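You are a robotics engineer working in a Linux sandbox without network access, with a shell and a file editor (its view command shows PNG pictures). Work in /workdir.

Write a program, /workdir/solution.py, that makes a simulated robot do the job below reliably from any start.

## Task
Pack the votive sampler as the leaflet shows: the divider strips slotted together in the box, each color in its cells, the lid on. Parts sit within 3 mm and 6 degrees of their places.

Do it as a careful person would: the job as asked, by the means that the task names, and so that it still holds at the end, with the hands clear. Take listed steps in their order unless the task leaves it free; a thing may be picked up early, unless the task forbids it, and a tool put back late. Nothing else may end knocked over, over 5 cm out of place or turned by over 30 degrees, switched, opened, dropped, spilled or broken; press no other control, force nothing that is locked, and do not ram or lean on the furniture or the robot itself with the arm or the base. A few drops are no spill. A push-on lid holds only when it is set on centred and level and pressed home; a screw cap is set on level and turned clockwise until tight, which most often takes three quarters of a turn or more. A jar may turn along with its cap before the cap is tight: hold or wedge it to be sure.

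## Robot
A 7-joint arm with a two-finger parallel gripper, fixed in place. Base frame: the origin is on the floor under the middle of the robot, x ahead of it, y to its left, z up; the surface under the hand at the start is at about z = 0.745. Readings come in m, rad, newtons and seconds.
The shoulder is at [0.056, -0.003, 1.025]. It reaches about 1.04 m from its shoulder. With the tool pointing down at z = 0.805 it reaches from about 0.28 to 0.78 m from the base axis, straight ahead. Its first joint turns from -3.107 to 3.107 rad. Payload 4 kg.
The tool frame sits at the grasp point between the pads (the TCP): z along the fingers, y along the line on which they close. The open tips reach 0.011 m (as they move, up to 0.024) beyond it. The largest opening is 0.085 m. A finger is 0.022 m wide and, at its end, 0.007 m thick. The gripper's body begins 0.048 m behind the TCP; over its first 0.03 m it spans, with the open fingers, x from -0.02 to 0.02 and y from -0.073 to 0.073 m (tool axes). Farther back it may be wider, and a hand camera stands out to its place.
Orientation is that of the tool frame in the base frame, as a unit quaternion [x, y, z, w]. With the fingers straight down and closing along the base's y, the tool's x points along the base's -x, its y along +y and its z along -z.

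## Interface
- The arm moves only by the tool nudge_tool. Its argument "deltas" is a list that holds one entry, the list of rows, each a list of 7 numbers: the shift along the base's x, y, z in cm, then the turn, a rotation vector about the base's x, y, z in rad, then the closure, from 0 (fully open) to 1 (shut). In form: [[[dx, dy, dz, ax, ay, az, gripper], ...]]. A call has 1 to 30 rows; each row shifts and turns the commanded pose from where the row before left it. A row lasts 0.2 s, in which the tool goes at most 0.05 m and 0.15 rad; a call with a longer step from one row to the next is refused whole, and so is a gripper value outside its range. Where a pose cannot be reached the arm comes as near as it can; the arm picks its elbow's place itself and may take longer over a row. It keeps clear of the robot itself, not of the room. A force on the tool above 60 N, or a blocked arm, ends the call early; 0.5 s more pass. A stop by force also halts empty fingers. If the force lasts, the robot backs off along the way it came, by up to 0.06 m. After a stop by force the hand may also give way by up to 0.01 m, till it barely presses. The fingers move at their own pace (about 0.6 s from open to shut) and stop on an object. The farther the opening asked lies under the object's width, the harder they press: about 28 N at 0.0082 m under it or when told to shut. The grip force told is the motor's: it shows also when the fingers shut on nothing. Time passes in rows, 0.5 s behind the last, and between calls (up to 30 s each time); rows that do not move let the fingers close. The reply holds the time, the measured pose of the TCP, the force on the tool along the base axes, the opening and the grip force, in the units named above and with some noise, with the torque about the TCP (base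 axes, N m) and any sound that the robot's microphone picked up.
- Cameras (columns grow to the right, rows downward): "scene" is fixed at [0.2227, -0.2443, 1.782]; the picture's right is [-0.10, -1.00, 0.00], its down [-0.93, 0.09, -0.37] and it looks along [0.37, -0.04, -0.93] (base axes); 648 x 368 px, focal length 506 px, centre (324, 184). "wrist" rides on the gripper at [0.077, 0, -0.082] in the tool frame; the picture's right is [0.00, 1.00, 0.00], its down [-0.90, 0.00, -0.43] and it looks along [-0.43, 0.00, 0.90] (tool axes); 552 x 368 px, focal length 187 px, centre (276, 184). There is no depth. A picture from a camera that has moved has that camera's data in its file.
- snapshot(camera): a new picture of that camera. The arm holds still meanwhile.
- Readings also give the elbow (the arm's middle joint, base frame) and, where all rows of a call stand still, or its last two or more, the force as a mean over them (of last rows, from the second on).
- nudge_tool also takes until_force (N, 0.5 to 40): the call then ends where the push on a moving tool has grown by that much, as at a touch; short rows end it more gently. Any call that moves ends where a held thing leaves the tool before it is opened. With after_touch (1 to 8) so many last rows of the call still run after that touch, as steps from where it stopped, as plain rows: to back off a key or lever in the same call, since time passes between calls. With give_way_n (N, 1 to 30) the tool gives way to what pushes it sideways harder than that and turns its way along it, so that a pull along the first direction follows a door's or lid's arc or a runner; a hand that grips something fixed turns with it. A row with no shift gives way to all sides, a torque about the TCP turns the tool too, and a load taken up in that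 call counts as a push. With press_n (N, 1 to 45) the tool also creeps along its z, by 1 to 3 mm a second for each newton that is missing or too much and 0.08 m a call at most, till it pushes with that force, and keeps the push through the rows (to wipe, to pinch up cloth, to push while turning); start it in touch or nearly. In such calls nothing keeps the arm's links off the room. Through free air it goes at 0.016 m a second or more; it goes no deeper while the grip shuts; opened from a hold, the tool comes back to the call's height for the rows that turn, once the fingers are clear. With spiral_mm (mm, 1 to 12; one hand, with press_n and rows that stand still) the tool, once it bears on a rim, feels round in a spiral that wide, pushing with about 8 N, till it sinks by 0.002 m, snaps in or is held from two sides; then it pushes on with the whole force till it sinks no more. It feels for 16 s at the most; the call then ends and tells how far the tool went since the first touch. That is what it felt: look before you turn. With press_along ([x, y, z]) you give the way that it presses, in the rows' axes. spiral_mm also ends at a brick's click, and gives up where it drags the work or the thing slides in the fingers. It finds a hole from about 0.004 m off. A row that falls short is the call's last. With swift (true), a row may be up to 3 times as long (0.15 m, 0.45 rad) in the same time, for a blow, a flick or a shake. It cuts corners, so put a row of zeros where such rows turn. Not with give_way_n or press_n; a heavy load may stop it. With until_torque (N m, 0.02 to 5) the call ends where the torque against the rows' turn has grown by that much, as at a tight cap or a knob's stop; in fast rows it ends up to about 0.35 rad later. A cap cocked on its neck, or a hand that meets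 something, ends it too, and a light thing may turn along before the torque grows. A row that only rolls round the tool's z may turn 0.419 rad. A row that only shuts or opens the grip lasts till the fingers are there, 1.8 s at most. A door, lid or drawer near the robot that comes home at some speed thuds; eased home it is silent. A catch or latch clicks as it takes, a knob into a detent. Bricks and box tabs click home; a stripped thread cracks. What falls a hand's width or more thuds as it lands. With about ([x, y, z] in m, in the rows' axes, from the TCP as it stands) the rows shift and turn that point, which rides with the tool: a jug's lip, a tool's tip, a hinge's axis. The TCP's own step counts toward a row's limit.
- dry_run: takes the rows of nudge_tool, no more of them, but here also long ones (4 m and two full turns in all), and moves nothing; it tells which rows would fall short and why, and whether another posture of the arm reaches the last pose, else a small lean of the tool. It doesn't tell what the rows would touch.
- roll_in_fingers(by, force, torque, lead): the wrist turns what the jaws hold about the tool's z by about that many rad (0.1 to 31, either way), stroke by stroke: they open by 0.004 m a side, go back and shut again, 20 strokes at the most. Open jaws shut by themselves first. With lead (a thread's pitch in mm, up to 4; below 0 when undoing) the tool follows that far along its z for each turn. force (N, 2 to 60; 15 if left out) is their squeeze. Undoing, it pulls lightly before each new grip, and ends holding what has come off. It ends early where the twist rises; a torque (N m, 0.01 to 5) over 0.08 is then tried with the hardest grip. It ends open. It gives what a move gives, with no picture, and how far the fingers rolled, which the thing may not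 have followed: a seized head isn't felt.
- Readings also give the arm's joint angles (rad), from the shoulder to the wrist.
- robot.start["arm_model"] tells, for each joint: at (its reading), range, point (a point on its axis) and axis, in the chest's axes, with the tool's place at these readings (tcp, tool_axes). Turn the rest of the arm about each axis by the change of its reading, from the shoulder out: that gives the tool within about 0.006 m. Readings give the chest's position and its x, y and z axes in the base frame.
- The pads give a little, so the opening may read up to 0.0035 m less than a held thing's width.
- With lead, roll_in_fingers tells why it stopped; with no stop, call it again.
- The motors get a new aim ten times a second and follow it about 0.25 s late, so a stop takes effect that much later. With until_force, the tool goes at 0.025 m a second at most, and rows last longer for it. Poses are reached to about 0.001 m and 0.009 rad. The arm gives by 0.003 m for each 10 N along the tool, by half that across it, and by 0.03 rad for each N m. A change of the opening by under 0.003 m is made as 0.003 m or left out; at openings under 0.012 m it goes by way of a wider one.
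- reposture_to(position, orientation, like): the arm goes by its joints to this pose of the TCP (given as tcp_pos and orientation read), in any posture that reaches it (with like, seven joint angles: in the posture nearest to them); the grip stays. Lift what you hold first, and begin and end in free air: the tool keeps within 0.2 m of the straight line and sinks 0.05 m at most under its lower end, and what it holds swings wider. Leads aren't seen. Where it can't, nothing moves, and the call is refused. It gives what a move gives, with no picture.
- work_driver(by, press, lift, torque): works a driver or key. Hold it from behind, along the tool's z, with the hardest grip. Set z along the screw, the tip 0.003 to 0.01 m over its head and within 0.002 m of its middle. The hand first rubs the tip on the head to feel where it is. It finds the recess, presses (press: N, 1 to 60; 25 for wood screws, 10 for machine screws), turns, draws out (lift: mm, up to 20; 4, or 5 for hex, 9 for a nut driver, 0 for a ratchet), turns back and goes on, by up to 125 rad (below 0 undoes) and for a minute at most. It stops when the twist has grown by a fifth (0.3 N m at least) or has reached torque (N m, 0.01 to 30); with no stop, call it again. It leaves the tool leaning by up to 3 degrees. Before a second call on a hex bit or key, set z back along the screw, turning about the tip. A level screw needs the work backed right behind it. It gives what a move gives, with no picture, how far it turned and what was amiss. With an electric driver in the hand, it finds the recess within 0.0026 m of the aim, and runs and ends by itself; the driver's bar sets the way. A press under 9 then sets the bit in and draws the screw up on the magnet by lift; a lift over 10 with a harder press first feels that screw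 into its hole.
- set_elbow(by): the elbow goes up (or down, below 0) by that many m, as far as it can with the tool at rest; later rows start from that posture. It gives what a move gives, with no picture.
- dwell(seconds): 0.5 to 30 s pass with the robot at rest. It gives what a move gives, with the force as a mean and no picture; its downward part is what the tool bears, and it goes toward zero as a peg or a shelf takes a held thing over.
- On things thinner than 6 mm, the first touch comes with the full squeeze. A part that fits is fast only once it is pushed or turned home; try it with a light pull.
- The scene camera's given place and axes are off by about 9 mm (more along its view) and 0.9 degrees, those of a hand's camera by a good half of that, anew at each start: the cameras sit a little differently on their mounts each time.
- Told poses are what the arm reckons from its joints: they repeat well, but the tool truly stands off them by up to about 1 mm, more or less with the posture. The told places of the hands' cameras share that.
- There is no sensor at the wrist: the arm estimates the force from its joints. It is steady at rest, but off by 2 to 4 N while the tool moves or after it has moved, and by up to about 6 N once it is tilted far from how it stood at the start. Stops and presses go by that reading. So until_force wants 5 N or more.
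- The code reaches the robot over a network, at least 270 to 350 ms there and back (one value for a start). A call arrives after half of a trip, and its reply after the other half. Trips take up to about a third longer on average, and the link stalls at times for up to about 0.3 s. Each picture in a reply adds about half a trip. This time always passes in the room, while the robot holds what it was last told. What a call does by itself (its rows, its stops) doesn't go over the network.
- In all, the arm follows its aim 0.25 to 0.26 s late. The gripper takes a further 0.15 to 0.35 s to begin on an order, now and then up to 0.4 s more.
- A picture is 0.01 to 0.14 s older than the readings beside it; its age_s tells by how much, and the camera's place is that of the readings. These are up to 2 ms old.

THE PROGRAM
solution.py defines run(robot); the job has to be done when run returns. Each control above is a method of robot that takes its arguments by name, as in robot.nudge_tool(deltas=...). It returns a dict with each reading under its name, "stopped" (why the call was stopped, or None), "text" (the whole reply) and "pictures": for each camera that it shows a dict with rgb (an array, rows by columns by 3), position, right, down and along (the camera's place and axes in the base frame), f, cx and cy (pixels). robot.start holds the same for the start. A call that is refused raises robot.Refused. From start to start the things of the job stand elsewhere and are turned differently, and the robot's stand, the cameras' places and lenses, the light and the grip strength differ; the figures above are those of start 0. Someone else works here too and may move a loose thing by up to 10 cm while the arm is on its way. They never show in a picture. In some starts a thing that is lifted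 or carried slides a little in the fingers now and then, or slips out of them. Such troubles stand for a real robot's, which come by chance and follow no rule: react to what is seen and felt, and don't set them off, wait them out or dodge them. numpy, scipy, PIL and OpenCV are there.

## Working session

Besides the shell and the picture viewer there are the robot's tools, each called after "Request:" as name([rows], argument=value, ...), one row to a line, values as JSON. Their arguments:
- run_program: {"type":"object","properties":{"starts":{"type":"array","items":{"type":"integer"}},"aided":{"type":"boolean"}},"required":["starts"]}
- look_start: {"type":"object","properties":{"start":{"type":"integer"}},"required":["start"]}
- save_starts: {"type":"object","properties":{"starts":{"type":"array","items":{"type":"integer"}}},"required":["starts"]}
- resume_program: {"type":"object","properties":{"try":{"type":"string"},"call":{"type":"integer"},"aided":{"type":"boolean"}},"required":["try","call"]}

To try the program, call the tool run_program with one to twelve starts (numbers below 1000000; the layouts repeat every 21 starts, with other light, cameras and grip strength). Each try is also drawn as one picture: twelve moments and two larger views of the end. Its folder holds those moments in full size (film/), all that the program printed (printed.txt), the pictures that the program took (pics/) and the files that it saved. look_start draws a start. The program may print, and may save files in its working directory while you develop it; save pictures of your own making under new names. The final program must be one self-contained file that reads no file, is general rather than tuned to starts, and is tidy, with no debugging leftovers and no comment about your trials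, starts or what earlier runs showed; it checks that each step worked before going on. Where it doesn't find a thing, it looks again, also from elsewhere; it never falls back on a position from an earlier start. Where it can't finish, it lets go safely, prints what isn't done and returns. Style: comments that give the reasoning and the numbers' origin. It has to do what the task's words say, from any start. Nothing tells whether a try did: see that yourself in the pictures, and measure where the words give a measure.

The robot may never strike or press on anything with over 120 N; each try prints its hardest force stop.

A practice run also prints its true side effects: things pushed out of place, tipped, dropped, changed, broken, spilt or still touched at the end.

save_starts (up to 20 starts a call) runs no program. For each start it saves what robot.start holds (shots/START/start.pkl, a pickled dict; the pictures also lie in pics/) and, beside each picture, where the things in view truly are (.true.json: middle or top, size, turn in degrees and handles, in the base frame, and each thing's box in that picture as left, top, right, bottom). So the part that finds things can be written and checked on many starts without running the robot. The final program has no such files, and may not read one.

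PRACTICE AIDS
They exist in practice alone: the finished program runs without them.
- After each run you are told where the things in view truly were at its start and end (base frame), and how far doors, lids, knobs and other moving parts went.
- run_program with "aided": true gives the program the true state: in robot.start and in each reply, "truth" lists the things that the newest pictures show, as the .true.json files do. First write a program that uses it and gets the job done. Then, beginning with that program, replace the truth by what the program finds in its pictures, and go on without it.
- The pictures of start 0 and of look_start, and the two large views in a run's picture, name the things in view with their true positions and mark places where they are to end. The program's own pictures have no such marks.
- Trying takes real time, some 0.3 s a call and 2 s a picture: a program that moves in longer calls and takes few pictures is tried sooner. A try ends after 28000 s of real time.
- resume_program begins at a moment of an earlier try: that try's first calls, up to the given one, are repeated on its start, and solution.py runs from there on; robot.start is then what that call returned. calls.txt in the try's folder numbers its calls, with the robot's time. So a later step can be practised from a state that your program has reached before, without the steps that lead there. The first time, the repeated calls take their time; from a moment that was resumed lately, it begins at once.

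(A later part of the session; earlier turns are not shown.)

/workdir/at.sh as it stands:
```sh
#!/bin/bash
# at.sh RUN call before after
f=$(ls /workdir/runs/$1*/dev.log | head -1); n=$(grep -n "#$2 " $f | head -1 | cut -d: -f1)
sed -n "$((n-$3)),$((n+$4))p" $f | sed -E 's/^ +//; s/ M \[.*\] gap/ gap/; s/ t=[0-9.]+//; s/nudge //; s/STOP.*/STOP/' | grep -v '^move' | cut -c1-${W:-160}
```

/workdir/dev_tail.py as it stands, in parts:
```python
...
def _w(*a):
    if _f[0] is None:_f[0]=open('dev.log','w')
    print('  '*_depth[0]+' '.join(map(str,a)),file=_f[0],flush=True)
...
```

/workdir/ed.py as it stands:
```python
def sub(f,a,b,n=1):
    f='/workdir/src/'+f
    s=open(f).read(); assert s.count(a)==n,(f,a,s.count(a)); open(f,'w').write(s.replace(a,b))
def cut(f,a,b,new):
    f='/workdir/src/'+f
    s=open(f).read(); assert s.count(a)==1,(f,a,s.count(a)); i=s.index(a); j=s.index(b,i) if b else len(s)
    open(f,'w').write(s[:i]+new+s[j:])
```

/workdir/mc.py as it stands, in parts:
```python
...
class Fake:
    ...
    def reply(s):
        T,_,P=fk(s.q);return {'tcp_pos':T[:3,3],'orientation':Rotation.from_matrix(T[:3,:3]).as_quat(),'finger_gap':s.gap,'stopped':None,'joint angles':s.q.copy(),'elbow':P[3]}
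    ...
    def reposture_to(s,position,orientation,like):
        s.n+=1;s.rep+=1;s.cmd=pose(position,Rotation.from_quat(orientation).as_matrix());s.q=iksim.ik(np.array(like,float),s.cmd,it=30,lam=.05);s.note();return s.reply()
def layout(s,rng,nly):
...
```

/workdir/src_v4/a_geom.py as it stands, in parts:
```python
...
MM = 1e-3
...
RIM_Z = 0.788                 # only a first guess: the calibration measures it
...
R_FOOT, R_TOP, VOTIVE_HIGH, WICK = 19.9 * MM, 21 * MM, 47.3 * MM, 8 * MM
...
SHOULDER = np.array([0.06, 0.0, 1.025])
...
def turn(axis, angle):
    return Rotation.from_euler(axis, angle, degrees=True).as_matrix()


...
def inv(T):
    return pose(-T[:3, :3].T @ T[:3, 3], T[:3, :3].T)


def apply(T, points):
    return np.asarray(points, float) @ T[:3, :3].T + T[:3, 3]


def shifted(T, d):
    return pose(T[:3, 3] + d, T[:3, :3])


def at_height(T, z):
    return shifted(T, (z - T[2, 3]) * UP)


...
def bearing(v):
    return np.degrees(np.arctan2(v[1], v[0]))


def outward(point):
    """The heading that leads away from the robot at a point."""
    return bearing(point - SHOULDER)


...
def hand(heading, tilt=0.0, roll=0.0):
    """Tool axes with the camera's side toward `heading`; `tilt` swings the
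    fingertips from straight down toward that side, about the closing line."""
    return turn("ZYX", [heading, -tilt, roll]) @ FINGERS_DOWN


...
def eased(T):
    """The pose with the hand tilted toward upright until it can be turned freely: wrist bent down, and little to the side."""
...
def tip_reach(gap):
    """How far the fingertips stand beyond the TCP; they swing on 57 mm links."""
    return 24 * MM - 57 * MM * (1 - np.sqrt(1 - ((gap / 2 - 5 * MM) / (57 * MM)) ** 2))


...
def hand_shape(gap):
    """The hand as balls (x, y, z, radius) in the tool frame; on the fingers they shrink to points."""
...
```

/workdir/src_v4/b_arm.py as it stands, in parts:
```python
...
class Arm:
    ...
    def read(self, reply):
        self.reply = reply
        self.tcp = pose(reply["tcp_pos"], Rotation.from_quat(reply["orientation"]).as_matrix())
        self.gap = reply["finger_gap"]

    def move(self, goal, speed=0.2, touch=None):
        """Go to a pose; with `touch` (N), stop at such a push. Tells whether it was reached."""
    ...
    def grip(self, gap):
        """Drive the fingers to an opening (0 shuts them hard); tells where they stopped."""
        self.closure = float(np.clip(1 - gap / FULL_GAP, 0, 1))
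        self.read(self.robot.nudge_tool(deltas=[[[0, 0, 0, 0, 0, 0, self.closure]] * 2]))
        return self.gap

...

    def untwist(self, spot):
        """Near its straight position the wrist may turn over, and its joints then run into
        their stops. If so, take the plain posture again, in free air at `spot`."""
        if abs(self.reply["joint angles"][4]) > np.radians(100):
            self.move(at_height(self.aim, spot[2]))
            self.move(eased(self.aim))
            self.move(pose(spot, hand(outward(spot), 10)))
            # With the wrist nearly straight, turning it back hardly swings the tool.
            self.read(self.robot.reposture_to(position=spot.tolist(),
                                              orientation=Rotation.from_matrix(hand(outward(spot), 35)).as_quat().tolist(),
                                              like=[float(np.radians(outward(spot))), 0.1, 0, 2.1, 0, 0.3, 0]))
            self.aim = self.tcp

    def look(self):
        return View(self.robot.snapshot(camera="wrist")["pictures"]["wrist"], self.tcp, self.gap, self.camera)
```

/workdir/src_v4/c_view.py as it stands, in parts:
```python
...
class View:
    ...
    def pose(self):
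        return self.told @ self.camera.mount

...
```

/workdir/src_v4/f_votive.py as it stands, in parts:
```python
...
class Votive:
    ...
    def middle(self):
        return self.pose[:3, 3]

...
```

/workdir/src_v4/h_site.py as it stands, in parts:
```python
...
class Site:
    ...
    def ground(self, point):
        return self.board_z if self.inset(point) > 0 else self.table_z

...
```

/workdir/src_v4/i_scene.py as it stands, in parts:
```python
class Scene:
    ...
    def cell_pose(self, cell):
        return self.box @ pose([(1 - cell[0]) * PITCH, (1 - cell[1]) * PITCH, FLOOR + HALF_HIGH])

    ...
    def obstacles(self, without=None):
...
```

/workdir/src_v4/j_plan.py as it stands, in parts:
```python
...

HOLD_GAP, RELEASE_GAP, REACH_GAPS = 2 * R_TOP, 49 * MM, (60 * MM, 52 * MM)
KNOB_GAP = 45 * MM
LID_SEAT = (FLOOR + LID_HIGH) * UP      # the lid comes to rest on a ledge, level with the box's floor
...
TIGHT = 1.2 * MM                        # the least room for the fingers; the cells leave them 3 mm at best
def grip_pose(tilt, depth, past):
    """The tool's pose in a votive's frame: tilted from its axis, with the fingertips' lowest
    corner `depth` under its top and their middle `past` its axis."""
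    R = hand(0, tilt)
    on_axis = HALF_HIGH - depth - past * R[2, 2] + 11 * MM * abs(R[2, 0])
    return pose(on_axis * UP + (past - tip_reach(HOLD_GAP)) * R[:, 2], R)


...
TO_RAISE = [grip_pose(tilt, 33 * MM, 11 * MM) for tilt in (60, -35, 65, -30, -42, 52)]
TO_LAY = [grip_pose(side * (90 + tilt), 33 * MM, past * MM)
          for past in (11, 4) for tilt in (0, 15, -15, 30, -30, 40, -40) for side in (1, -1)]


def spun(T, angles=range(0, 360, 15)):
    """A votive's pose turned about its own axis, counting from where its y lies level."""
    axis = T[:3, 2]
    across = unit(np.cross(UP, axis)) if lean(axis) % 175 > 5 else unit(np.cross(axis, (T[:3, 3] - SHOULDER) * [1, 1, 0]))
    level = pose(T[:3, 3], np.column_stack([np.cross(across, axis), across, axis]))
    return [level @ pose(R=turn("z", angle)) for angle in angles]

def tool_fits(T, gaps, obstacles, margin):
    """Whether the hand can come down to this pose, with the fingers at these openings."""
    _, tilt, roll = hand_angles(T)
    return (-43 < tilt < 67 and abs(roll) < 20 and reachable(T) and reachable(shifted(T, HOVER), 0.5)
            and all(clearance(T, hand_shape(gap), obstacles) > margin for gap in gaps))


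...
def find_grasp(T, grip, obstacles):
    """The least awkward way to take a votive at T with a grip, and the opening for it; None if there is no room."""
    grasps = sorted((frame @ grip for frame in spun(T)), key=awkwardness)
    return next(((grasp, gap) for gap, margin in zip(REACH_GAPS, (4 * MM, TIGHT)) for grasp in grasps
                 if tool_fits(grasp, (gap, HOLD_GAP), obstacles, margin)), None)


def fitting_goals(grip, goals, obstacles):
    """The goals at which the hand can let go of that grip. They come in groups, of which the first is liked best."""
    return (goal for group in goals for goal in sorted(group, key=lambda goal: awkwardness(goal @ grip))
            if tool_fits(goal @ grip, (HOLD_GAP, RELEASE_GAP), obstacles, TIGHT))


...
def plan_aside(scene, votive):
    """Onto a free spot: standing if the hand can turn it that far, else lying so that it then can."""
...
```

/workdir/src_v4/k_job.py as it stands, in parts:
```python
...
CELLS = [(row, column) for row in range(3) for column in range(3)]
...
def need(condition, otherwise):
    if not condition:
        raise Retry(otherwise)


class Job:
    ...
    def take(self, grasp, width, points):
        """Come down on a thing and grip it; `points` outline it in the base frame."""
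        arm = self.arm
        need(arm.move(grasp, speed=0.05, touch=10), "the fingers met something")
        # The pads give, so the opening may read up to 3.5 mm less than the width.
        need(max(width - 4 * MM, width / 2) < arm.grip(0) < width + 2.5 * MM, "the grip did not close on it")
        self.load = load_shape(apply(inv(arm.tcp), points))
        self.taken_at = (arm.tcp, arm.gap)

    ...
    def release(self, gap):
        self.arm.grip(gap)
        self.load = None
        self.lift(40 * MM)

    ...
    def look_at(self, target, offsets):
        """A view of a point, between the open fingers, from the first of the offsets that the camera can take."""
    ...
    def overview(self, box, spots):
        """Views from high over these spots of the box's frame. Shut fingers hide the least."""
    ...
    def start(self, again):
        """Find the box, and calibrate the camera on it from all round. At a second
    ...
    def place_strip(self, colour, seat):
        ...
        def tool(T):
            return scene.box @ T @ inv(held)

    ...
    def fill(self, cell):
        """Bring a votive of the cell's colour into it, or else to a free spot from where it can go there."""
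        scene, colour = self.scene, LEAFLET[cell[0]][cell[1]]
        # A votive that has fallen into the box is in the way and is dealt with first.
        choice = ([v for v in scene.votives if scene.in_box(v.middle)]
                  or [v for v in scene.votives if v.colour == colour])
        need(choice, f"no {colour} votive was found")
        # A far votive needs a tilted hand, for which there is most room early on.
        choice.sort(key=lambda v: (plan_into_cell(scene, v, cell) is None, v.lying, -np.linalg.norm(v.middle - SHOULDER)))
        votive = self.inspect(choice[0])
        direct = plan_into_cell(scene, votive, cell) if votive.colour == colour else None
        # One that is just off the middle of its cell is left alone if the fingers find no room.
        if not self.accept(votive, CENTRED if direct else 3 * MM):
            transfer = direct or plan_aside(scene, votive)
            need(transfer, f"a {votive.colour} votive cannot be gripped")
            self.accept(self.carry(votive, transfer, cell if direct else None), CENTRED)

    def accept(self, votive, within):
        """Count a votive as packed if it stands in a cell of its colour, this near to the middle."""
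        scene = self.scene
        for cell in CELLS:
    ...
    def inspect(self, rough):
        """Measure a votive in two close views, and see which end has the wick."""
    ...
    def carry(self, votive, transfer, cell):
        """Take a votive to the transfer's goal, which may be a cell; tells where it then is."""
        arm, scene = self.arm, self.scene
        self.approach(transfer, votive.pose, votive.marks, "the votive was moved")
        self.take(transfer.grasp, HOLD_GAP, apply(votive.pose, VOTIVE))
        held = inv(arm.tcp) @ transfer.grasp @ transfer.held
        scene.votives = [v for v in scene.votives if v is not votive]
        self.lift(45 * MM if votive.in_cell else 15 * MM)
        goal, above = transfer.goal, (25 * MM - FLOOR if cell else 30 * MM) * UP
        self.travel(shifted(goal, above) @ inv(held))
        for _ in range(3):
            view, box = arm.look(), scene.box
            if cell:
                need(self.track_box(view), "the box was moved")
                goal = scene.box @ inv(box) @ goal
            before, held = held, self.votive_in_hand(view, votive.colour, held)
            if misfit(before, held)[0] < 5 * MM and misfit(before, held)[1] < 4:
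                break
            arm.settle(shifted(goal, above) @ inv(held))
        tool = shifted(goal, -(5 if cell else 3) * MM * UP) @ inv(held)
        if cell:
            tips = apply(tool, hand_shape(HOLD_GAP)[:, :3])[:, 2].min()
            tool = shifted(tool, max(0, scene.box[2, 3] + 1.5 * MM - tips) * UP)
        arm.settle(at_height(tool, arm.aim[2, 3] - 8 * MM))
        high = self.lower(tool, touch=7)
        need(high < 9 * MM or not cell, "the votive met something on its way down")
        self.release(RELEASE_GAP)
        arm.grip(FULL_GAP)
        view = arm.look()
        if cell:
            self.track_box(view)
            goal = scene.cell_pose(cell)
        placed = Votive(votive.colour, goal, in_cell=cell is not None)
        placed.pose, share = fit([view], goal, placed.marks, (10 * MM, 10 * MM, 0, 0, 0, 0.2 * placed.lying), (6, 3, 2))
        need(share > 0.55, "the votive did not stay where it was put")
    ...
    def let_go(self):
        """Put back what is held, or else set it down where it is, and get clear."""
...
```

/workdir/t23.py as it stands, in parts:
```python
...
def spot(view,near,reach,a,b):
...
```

View /workdir/pics/a.png

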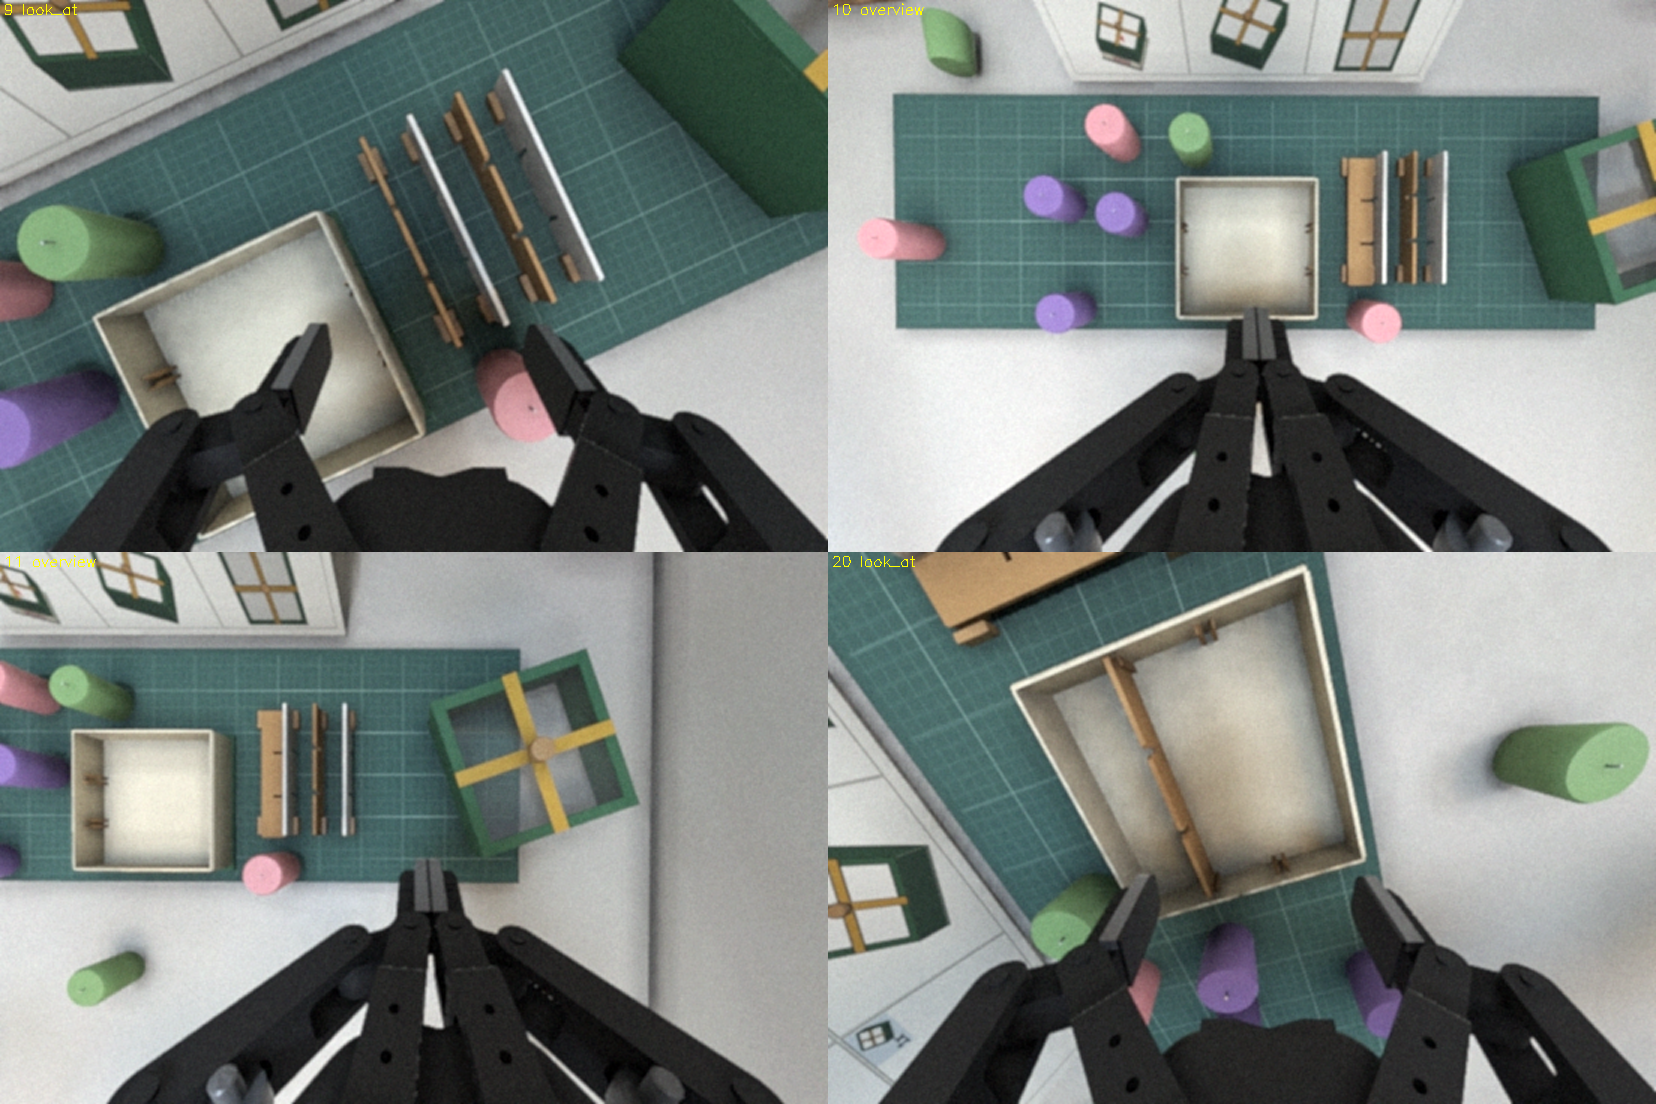

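```bash
cd /workdir && ls *.py | tr '\n' ' '; cat devlib.py; sed -n 1,200p mc.py
```

```text
ba0.py ba1.py base.py dev_collect.py dev_tail.py devlib.py ed.py iksim.py judge.py m2.py mc.py mcw.py meas.py mont.py sh.py show.py slides.py slipouts.py solution.py solution_dev_010.py survey.py t1.py t10.py t11.py t12.py t13.py t14.py t15.py t16.py t17.py t18.py t19.py t2.py t20.py t21.py t22.py t23.py t24.py t25.py t26.py t27.py t28.py t29.py t3.py t30.py t31.py t32.py t33.py t4.py t5.py t6.py t7.py t8.py t9.py util.py import pickle,glob,sys,time
exec(''.join(open(f).read() for f in sorted(glob.glob('/workdir/src/*.py'))))
np.set_printoptions(precision=4,suppress=True,linewidth=200)
def load(path):
    L=pickle.load(open(path,'rb'));cam=Camera();V=[]
    for c in L:
        if 'rgb' not in c: continue
        if isinstance(c['rgb'],bytes): c['rgb']=cv2.imdecode(np.frombuffer(c['rgb'],np.uint8),1)
        v=View(c,c['tcp'],c['gap'],cam);v.tag=c['tag'];v.truth=c.get('truth');v.info=c;V.append(v)
    return cam,V
def calibrated(s):
    cam,V=load(f'runs/005_start{s}/log.pkl')
    balance(cam,V[:1]);b=spot_box(V[0]);B=[v for v in V if v.tag=='box']
    b=calibrate(B+V[:3],b)
    for v in V:v.cache.clear()
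    return cam,V,b
def save(name,ims,cols):
    H=max(i.shape[0] for i in ims);W=max(i.shape[1] for i in ims)
    ims=[cv2.copyMakeBorder(np.clip(i,0,255).astype(np.uint8),0,H-i.shape[0],0,W-i.shape[1],0) for i in ims]
    while len(ims)%cols: ims.append(np.zeros_like(ims[0]))
    cv2.imwrite(name,np.vstack([np.hstack(ims[i:i+cols]) for i in range(0,len(ims),cols)])[:,:,::-1])
def draw(view,T,marks,zoom=3,crop=None,im=None):
    if im is None: im=cv2.resize(np.clip(view.rgb*1.3,0,255).astype(np.uint8),None,fx=zoom,fy=zoom,interpolation=cv2.INTER_CUBIC)
    P=[]
    for m in marks:
        e=m.errors(T)
        for p,q,k in zip(m.found,view.project(apply(T,m.points)),e):
            cv2.circle(im,tuple(((p+.5)*zoom*16).astype(int)),16,(255,255,0) if abs(k)<1 else (255,0,0),-1,shift=4);P.append(q)
            cv2.circle(im,tuple(((q+.5)*zoom*16).astype(int)),8,(0,0,255),-1,shift=4)
    if crop:
        c=(np.mean(P,0) if P else view.project(T[:3,3]))*zoom
        im=cv2.getRectSubPix(im,(crop,crop),tuple(np.round(c)))
    return im
def loadrun(path):
    cam,V=load(glob.glob(path+'*/log.pkl')[0] if not path.endswith('pkl') else path)
    cam.mount=V[-1].info['mount'];cam.gains=V[-1].info['gains']
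    return cam,V
def tr(v,name): return [t for t in v.truth if name in t['name']]
# offline Monte Carlo: the real Job with a kinematic robot and perfect perception
import iksim,util,warnings
from devlib import *
import devlib as D
warnings.filterwarnings('ignore')
AT,PT,AX,RG,T0=iksim.AT,iksim.PT,iksim.AX,iksim.RG,iksim.T0
K=[np.array([[0,-a[2],a[1]],[a[2],0,-a[0]],[-a[1],a[0],0]]) for a in AX];KK=[k@k for k in K];I3=np.eye(3)
def fk(q):
    R=I3;p=np.zeros(3);P=np.empty((7,3));A=np.empty((7,3))
    for k in range(7):
        P[k]=R@PT[k]+p;A[k]=R@AX[k];t=q[k]-AT[k]
        r=I3+np.sin(t)*K[k]+(1-np.cos(t))*KK[k];p=p+R@(PT[k]-r@PT[k]);R=R@r
    T=pose(p,R)@T0
    return T,np.vstack([np.cross(A,T[:3,3]-P).T,A.T]),P
iksim.fk=fk
try: site0=pickle.load(open('site0.pkl','rb'))
except Exception:
    cam,V=loadrun('runs/012_start11');b=spot_box(V[0],V[0].eye,.3,.5);b=fit(V[3:9],b,box_marks,LEVEL,(8,4,2))[0];st=Site(V[:3],b)
    site0=(st.half,inv(b)@st.frame);pickle.dump(site0,open('site0.pkl','wb'))
src=open('src/h_site.py').read();body=src[src.index('        back = self.half[0]'):src.index('    def inset')]
def mksite(box):
    s=Site.__new__(Site);s.board_z,s.table_z=.754,.745;s.half=site0[0];s.frame=box@site0[1]
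    import textwrap;g=dict(vars(D));g['self']=s;exec(textwrap.dedent(body),g);return s
def latoff(P):return (P[3]-SHOULDER)@unit(np.cross(UP,P[5]-SHOULDER))
class Fake:
    class Refused(Exception):pass
    def __init__(s,q,wall):
        s.q=np.array(q);s.cmd=fk(s.q)[0];s.block=0;s.pend=0;s.gap=.085;s.wall=wall;s.log=[];s.n=0;s.rows=0;s.rep=0;s.el=0;s.start=s.reply()
    def reply(s):
        T,_,P=fk(s.q);return {'tcp_pos':T[:3,3],'orientation':Rotation.from_matrix(T[:3,:3]).as_quat(),'finger_gap':s.gap,'stopped':None,'joint angles':s.q.copy(),'elbow':P[3]}
    def note(s):
        T,_,P=fk(s.q);s.log.append([s.n,*np.degrees(s.q),min(s.wall[1]-P[3,1],P[3,1]-s.wall[0]),P[3,2],misfit(T,s.cmd)[0],np.degrees(np.min(np.abs(RG-s.q[:,None]))),latoff(P),*T[:3,3],*hand_angles(T),*wrist_bend(T)])
    def nudge_tool(s,deltas,**k):
        s.n+=1
        for r in deltas[0]:
            s.rows+=1
            for _ in range(2):
                s.cmd=pose(s.cmd[:3,3]+np.array(r[:3])/200,Rotation.from_rotvec(np.array(r[3:6])/2).as_matrix()@s.cmd[:3,:3])
                s.q=iksim.ik(s.q,s.cmd,it=3)
            s.note();g=(1-r[6])*.085
            if g>s.block:s.block=0
            if g==0 and s.pend:s.block=s.pend;s.pend=0
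            s.gap=max(g,s.block)
        s.q=iksim.ik(s.q,s.cmd,it=12)
        return s.reply()
    def set_elbow(s,by):
        s.n+=1;s.el+=1
        for _ in range(200):
            T,J,P=fk(s.q);lat=latoff(P)
            if abs(lat)<.055:break
            n=np.linalg.svd(J)[2][-1]*.03
            if abs(latoff(fk(s.q+n)[2]))>abs(lat):n=-n
            s.q=iksim.ik(s.q+n,s.cmd,it=2)
        s.note();return s.reply()
    def reposture_to(s,position,orientation,like):
        s.n+=1;s.rep+=1;s.cmd=pose(position,Rotation.from_quat(orientation).as_matrix());s.q=iksim.ik(np.array(like,float),s.cmd,it=30,lam=.05);s.note();return s.reply()
def layout(s,rng,nly):
    T=util.truth(s);bp=util.boxpos(s);b=pose([*bp,.788]);sc=Scene.__new__(Scene)
    sc.box=b;sc.site=mksite(b);sc.votives=[];sc.packed={};sc.lid=None;sc.rack=[]
    for t in T:
        if 'votive' in t['name']:
            c=np.array(t['centre']);c[2]=sc.site.ground(c)+HALF_HIGH;sc.votives.append(Votive(t['name'].split()[0],pose(c)));sc.votives[-1].ly=t['tilt']>45
        if 'lid' in t['name']: sc.lid=pose([*t['centre'][:2],.814],turn('z',t['yaw']))
    sc.strips=[(c,pose([bp[0]+.035,bp[1]-.118-.033*k,.782])) for k,c in enumerate(['brown','white']*2)]
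    if sc.lid is None: sc.lid=pose([bp[0]-.18,bp[1]-.2,.805])
    for col in LEAFLET[0]:
        while sum(v.colour==col for v in sc.votives)<3:
            p=sc.free_spots(sc.votives[0])[int(rng.integers(25))];sc.votives.append(Votive(col,pose(p+HALF_HIGH*UP)));sc.votives[-1].ly=False
    pick=rng.permutation(9)[:nly]
    for k,v in enumerate(sc.votives):
        if v.ly or k in pick:
            for _ in range(30):
                P=pose([*v.middle[:2],sc.site.ground(v.middle)+R_MIDDLE],turn('ZY',[rng.uniform(0,360),88.6]))
                if min(f(apply(P,VOTIVE)).min() for f in sc.obstacles(v)[2:])>0:v.pose=P;break
    return sc
class Stop(Exception):pass
class FV:
    def __init__(s,T):s.eye=apply(T,CAMERA_SEAT)
def trial(s,seed,nly,verbose=False):
    rng=np.random.default_rng(seed);sc=layout(s,rng,nly);strips=list(sc.strips)
    y=sc.site.frame[1,3];R=Fake(util.start(s)['joint angles'],(y-sc.site.half[1]-.16,y+sc.site.half[1]+.145))
    D.Scene=lambda v,b:sc;D.spot_box=lambda *a:sc.box;D.balance=lambda *a:0;D.calibrate=lambda v,b:b
    D.fit=lambda v,T,*a,**k:(T,1.);D.strip_end=lambda *a:0.;D.find_lid=lambda v,site:sc.lid
    D.fit_votive=lambda views,c,m,r:(min(sc.votives,key=lambda v:np.linalg.norm(v.middle-m)),1.)
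    Arm.look=lambda a:FV(a.tcp);sc.notice=lambda v:0;errs=[]
    class J(Job):
        def take_in(j,v):sc.strips=strips[:]
        def track_box(j,v):return True
        def take(j,g,w,p):R.pend=w;Job.take(j,g,w,p)
        def take_strip(j,st):
            o=Job.take_strip(j,st);strips[:]=sc.strips;return o
        def travel(j,goal):
            try:Job.travel(j,goal)
            except Retry as e:
                f=lambda T:'%s %s b%s'%((T[:3,3]*1e3).round(),hand_angles(T).round(),wrist_bend(T).round())
                errs.append('travel '+f(j.arm.aim)+' -> '+f(goal)+' load %s'%(j.load is not None));pickle.dump((s,seed,nly,R.n),open('/tmp/fail.pkl','wb'));raise
        def inspect(j,v):
            j.last='%s %s'%((v.middle*1e3).round(),'yaw %.0f'%bearing(v.pose[:3,2]) if v.lying else 'st');return Job.inspect(j,v)
        def step(j,again):
            try:
                if rng.random()<.12 and j.scene:j.survey(rng.random()<.5)
                Job.step(j,False)
            except Retry as e:errs.append('%d:%s %s'%(R.n,e,getattr(j,'last','')));j.closed=None;raise Stop
    j=J(R);t0=time.time()
    with suppress(Stop):j.pack()
    L=np.array(R.log)
    k=L[:,8].argmin()
    print(s,seed,'OK ' if j.closed else 'BAD','calls',R.n,'rows',R.rows,'rep',R.rep,'el',R.el,'lat %.0f J5 %.0f wall %.0f elbz %.0f off %.0f lim %.0f'%(np.abs(L[:,12]).max()*1e3,np.abs(L[:,5]).max(),L[k,8]*1e3,L[:,9].min()*1e3,L[:,10].max()*1e3,L[2:,11].min()),'%.0fs'%(time.time()-t0),errs[:3],flush=True)
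    pickle.dump(L,open('/tmp/mc_%d.pkl'%s,'wb'))
    return j,L
Scene=D.Scene
if __name__=='__main__':
    for s in eval(sys.argv[1]):trial(s,s+100*int(sys.argv[2]),int(sys.argv[3]))
```

```bash
cd /workdir && python - <<'E'
from ed import *
cut('b_arm.py','    def untwist(self, spot):','    def look(self):','''    def reposture(self, goal):
        """Go to a pose by the joints, in the plain posture: elbow up, neither shoulder nor wrist turned over."""
        plain = [float(np.radians(outward(goal[:3, 3]))), 0.1, 0, 2.1, 0, 0.3, 0]
        self.read(self.robot.reposture_to(position=goal[:3, 3].tolist(), like=plain,
                                          orientation=Rotation.from_matrix(goal[:3, :3]).as_quat().tolist()))
        self.aim = self.tcp

    def untwist(self, spot):
        """Near its straight position the wrist may turn over, and its joints then run into
        their stops. If so, take the plain posture again, in free air at `spot`."""
        if abs(self.reply["joint angles"][4]) > np.radians(100):
            self.move(at_height(self.aim, spot[2]))
            self.move(eased(self.aim))
            self.move(pose(spot, hand(outward(spot), 10)))
            # With the wrist nearly straight, turning it back hardly swings the tool.
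            self.reposture(pose(spot, hand(outward(spot), 35)))

''')
sub('k_job.py','''        arm = self.arm
        for view in self.overview(pose([0.56, 0, RIM_Z + 0.04]), [(-0.06, y) for y in (-0.1, -0.3, 0.1)]):
''','''        arm = self.arm
        # The arm may be handed over in any posture; this pose is well above all that is on the table.
        with suppress(arm.robot.Refused):
            arm.reposture(pose([0.5, -0.1, RIM_Z + 0.23], hand(0, 25)))
        for view in self.overview(pose([0.56, 0, RIM_Z + 0.04]), [(-0.06, y) for y in (-0.1, -0.3, 0.1)]):
''')
sub('j_plan.py','''HOLD_GAP, RELEASE_GAP, REACH_GAPS = 2 * R_TOP, 49 * MM, (60 * MM, 52 * MM)
''','''RELEASE_PLAY, REACH_PLAYS = 7 * MM, (18 * MM, 10 * MM)      # by how much the fingers are opened wider than a votive
''')
sub('j_plan.py','tip_reach(HOLD_GAP)','tip_reach(2 * R_TOP)')
sub('j_plan.py','''          for past in (11, 4) for tilt in (0, 15, -15, 30, -30, 40, -40) for side in (1, -1)]
''','''          for past in (11, 4) for tilt in (0, 15, -15, 30, -30, 40, -40) for side in (1, -1)]
# One that has rolled up against something is taken by its ends, with the tips 4 mm short of the wick.
TO_LAY += [pose([-4 * MM - tip_reach(VOTIVE_HIGH), 0, 0], turn("XY", [angle, 90])) for angle in ()]


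def width_in(grip):
    """A votive's width between the pads."""
    return VOTIVE_HIGH if abs(grip[2, 1]) > 0.5 else 2 * R_TOP
''')
sub('j_plan.py','turn("XY", [angle, 90])) for angle in ()]','turn("YZ", [90, angle])) for angle in (90, -90)]')
sub('j_plan.py','''    return next(((grasp, gap) for gap, margin in zip(REACH_GAPS, (4 * MM, TIGHT)) for grasp in grasps
                 if tool_fits(grasp, (gap, HOLD_GAP), obstacles, margin)), None)''','''    width = width_in(grip)
    return next(((grasp, width + play) for play, margin in zip(REACH_PLAYS, (4 * MM, TIGHT)) for grasp in grasps
                 if tool_fits(grasp, (width + play, width), obstacles, margin)), None)''')
sub('j_plan.py','(HOLD_GAP, RELEASE_GAP), obstacles','(width_in(grip), width_in(grip) + RELEASE_PLAY), obstacles')
sub('k_job.py','''        self.take(transfer.grasp, HOLD_GAP, apply(votive.pose, VOTIVE))
''','''        width = width_in(inv(transfer.held))
        self.take(transfer.grasp, width, apply(votive.pose, VOTIVE))
''')
sub('k_job.py','hand_shape(HOLD_GAP)','hand_shape(width)')
sub('k_job.py','self.release(RELEASE_GAP)','self.release(width + RELEASE_PLAY)')
E
cat > t40.py <<'E'
# how often can a dropped votive be gripped?
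from mc import *
from multiprocessing import Pool
def one(k):
    rng=np.random.default_rng(k);s=k%20;sc=layout(s,rng,0);sc.strips=[]
    n=rng.integers(0,8);order=sorted(sc.votives,key=lambda v:-np.linalg.norm(v.middle-SHOULDER)+.1*rng.normal())
    for c,v in zip(CELLS[:n],order):
        v.pose=sc.cell_pose(c);sc.packed[c]=v;sc.votives.remove(v)
    v=order[n];ob=sc.obstacles(v)[2:]
    free=lambda P:min(f(apply(P,np.vstack([VOTIVE,VOTIVE*[1,1,0],VOTIVE*[1,1,.5]]))).min() for f in ob)>0
    for _ in range(200):
        p=v.middle+rng.random()*(sc.box[:3,3]-v.middle)+rng.normal(size=3)*.02
        P=pose([*p[:2],sc.site.ground(p)+R_MIDDLE],turn('ZY',[rng.uniform(0,360),88.6]))
        if free(P):break
    else:return None
    d=P[:3,1]*rng.choice([-1,1])
    for _ in range(int(rng.uniform(0,150))):
        Q=shifted(P,d*MM);Q[2,3]=sc.site.ground(Q[:3,3])+R_MIDDLE
        if not free(Q) or Q[2,3]>P[2,3]:break
        P=Q
    v.pose=P;t0=time.time();t=plan_aside(sc,v)
    near=min([np.linalg.norm(o.middle-v.middle) for o in sc.votives if o is not v],default=9)
    return k,t is not None,t is not None and width_in(inv(t.held))>.045,((v.middle-sc.box[:3,3])*1e3).round()[:2],(v.middle*1e3).round(),round(bearing(P[:3,2])),round(near*1e3),round(time.time()-t0,1)
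if __name__=='__main__':
    R=[r for r in Pool(4).map(one,range(240)) if r]
    print(len(R),sum(r[1] for r in R),sum(r[2] for r in R),max(r[-1] for r in R))
    for r in R:
        if not r[1]:print(r)
E
nproc; OMP_NUM_THREADS=1 timeout 550 python t40.py; python -c "
from devlib import *
print(TO_LAY[-1],TO_LAY[-2])"
```

```text
2
240 234 55 1.2
(0, False, False, array([-47., 110.]), array([ 533., -150.,  774.]), 138, 76, 0.9)
(98, False, False, array([110., -21.]), array([740., -81., 774.]), -41, 82, 0.5)
(113, False, False, array([174., 153.]), array([804.,  -7., 774.]), -7, 44, 0.5)
(152, False, False, array([ 74., 113.]), array([ 654., -147.,  774.]), 81, 45, 0.7)
(182, False, False, array([ 80., 169.]), array([710.,   9., 774.]), 25, 45, 0.8)
(206, False, False, array([112., -27.]), array([ 692., -237.,  774.]), 135, 179, 0.5)
[[ 0.      0.      1.     -0.0249]
 [-1.      0.      0.      0.    ]
 [-0.     -1.      0.      0.    ]
 [ 0.      0.      0.      1.    ]] [[ 0.     -0.      1.     -0.0249]
 [ 1.      0.      0.      0.    ]
 [-0.      1.      0.      0.    ]
 [ 0.      0.      0.      1.    ]]
```

```bash
cd /workdir && python - <<'E'
from ed import *
cut('j_plan.py','TO_LAY = [grip_pose(side','def width_in','''TO_LAY = [grip_pose(side * (90 + tilt), 33 * MM, past * MM)
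          for past in (11, 4) for tilt in (0, 15, -15, 30, -30, 40, -40) for side in (1, -1)]
# One that has rolled up against something is taken by its ends, with the tips 4 mm short of the wick, or off its middle.
TO_LAY += [pose([-4 * MM - tip_reach(VOTIVE_HIGH), 0, 0], turn("YZ", [90, angle])) for angle in (90, -90)]
TO_LAY += [grip_pose(tilt, depth * MM, 4 * MM) for depth in (21, 47) for tilt in (90, -90)]


''')
sub('k_job.py','''            transfer = direct or plan_aside(scene, votive)
            need(transfer, f"a {votive.colour} votive cannot be gripped")
''','''            transfer = direct or plan_aside(scene, votive)
            neighbours = [v for v in scene.votives if 0 < np.linalg.norm(v.middle - votive.middle) < 4 * R_TOP]
            if neighbours and not transfer:
                votive = self.inspect(min(neighbours, key=lambda v: np.linalg.norm(v.middle - votive.middle)))
                transfer = plan_aside(scene, votive)
            need(transfer, f"a {votive.colour} votive cannot be gripped")
''')
E
OMP_NUM_THREADS=1 timeout 550 python t40.py; ls runs/019_start114; head -5 runs/019_start114/calls.txt | cut -c1-200
```

```text
240 237 55 1.0
(113, False, False, array([174., 153.]), array([804.,  -7., 774.]), -7, 44, 0.5)
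(152, False, False, array([ 74., 113.]), array([ 654., -147.,  774.]), 81, 45, 0.8)
(182, False, False, array([ 80., 169.]), array([710.,   9., 774.]), 25, 45, 0.8)
calls.txt
dev.log
film
film.png
log.pkl
pics
printed.txt
solution.py
1 1.7 s nudge_tool
2 8.0 s nudge_tool
3 8.4 s snapshot
4 10.3 s nudge_tool
5 13.0 s nudge_tool
```

```bash
cd /workdir && cat > dev_drop.py <<'E'

# ---- dev: drop things on purpose
DROP = {0.003: _PS, 0.042: _PV, 0.047: _PV, 0.022: _PL}
class _Drop:
    def __init__(s,r):
        s.r=r;s.left=None;s.count={};_Drop.me=s
        s.rng=np.random.default_rng(int(abs(r.start['tcp_pos'][0])*1e4)+int(abs(r.start['tcp_pos'][1])*1e4)+_SEED)
    def __getattr__(s,k):return getattr(s.r,k)
    def nudge_tool(s,deltas,**k):
        rows=deltas[0]
        if rows[0][6]<1:s.left=None
        if s.left is None or len(rows)<s.left:
            if s.left is not None:s.left-=len(rows)
            return s.r.nudge_tool(deltas=deltas,**k)
        n,s.left=s.left,None
        o=s.r.nudge_tool(deltas=[rows[:n]],**k)
        _w('DROP');print('drop',s.w,'at',s.r.n)
        s.r.nudge_tool(deltas=[[[0]*6+[1-(o['finger_gap']+(.0025 if s.w>.01 else .001))/.085]]*3])
        o=dict(s.r.nudge_tool(deltas=[[[0]*6+[1]]*2]));o['stopped']='slip';return o
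_take0=Job.take
def _take(s,g,w,p):
    _take0(s,g,w,p);d=_Drop.me;w=round(w,3)
    if d.rng.random()<DROP[w] and d.count.get(w,0)<_MAX:
        d.count[w]=d.count.get(w,0)+1;d.left=int(d.rng.integers(2,{.003:23,.022:32}.get(w,30)));d.w=w
_take.__name__='take';Job.take=_take
_run0=run
def run(robot):_run0(_Drop(robot))
E
cat > dev_land.py <<'E'
def _pack(s):
    s.start(False)
    for colour,seat in SEATS:
        try:s.place_strip(colour,seat)
        except Retry as e:
            s.let_go()
            s.look_at(apply(s.scene.box,[0,-0.06,0]),[(-0.03,0,0.2),(-0.06,0,0.2)])
        s.seated+=1
    s.closed=True
Job.pack=_pack
E
cat > dbuild.sh <<'E'
#!/bin/bash
# dbuild.sh PS PV PL MAX SEED [extra]
cd /workdir; (cat src/*.py; echo "_PS,_PV,_PL,_MAX,_SEED=$1,$2,$3,$4,$5"; cat $6 dev_drop.py dev_tail.py) > solution.py; python -m py_compile solution.py && wc -l solution.py
E
chmod +x dbuild.sh; ./at.sh 019_start124 45 30 10 | cut -c1-100 | grep -E '^#|^>' ; ./dbuild.sh 0.75 0 0 4 0 dev_land.py
```

```text
#31 1  H[665.5 -277.5 818.9|0.1 3.1 -0.0] F [-1.  -0.9 -0.4] gap 18.4 0.0 J [-32, 60, -19, 53, 16, 6
> take  H[665.4 -278.2 783.4|0.0 3.0 0.0] 0.003 [[ 0.5925 -0.2782 0.7536] [ 0.6029 -0.2782 0.7536] [
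#32 4 10 H[665.4 -278.3 782.8|0.0 3.0 0.0] F [-1.4 -0.7  0.3] gap 18.4 0.0 J [-32, 63, -18, 54, 17, 
#33 2  H[665.5 -278.3 783.0|0.0 3.1 0.0] F [-1.6 -0.5  0.3] gap 2.7 21.2 J [-32, 63, -18, 54, 17, 63
#34 2  H[665.9 -278.3 803.4|-0.0 3.1 0.1] F [-2.  -1.2 -1.8] gap 2.7 21.4 J [-32, 61, -18, 53, 16, 6
#35 2  H[665.2 -278.0 848.6|0.1 2.7 -0.0] F [ 0.  -1.4 -1.1] gap 2.7 21.3 J [-32, 59, -18, 50, 16, 7
#36 12  H[655.2 -141.8 848.9|90.0 2.9 -0.2] F [-0.9 -0.8  0.7] gap 2.7 21.0 J [-31, 57, -38, 62, 30,
#37 set_e   H[655.0 -141.5 847.7|90.0 3.0 -0.1] F [-0.9 -0.6  0.1] gap 2.7 20.5 J [-21, 52, -14, 63,
#38 1  H[654.9 -143.0 847.7|90.0 3.1 -0.2] F [-0.2 -1.1  0.4] gap 2.7 21.9 J [-22, 53, -14, 63, 9, 6
#39 1  H[655.0 -142.9 847.7|90.0 3.0 -0.1] F [ 0.  -1.   0.3] gap 2.7 21.4 J [-22, 53, -14, 63, 9, 6
#40 1  H[655.1 -142.4 846.8|90.0 3.1 0.0] F [-0.3 -1.1 -0.6] gap 2.7 21.2 J [-22, 53, -14, 63, 9, 67
#41 look v10 place_strip
#42 1  H[655.6 -160.7 844.8|90.0 2.9 0.0] F [-1.4  0.   0.9] gap 2.7 20.9 J [-23, 54, -14, 61, 9, 67
> lower  H[655.1 -160.7 783.0|90.0 3.1 0.0] touch=10
#43 7 10 H[655.2 -160.9 786.8|90.0 3.3 -0.1] F [-4.1  0.5  6.6] gap 2.7 21.5 J [-23, 58, -14, 64, 10
#44 2  H[655.1 -160.9 786.8|90.0 3.3 -0.1] F [-1.5  0.4  0.1] gap 15.0 0.0 J [-23, 58, -14, 64, 10, 
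#45 4  H[655.2 -160.8 823.2|90.0 3.3 -0.2] F [-2.1 -1.5 -1.7] gap 15.0 0.0 J [-23, 55, -15, 62, 10, 
> strip_sits  brown T[25.0 0.0 -2.0|90.0 0.0 0.0]
#46 2  H[655.1 -160.8 822.7|90.0 3.3 -0.1] F [-2.1 -1.6 -1.7] gap 85.3 0.2 J [-23, 55, -15, 62, 10, 
#47 26  H[617.0 -114.1 845.5|-108.7 4.8 0.1] F [-1.8 -1.9 -0.6] gap 84.7 0.1 J [11, 50, 39, 76, -27,
#48 set_e   H[617.5 -114.5 846.5|-108.6 4.7 0.3] F [-0.4 -1.4 -1.5] gap 85.3 0.1 J [-6, 46, 6, 75, 1
#49 1  H[617.4 -114.3 846.2|-108.6 5.1 0.3] F [-0.7 -0.8 -2.3] gap 84.7 0.1 J [-6, 46, 6, 75, 1, 59,
#50 1  H[617.4 -114.5 847.2|-108.6 5.1 0.3] F [-1.2 -1.2 -1.6] gap 85.3 0.0 J [-6, 46, 6, 75, 1, 59,
#51 look v11 look_at
1696 solution.py
```

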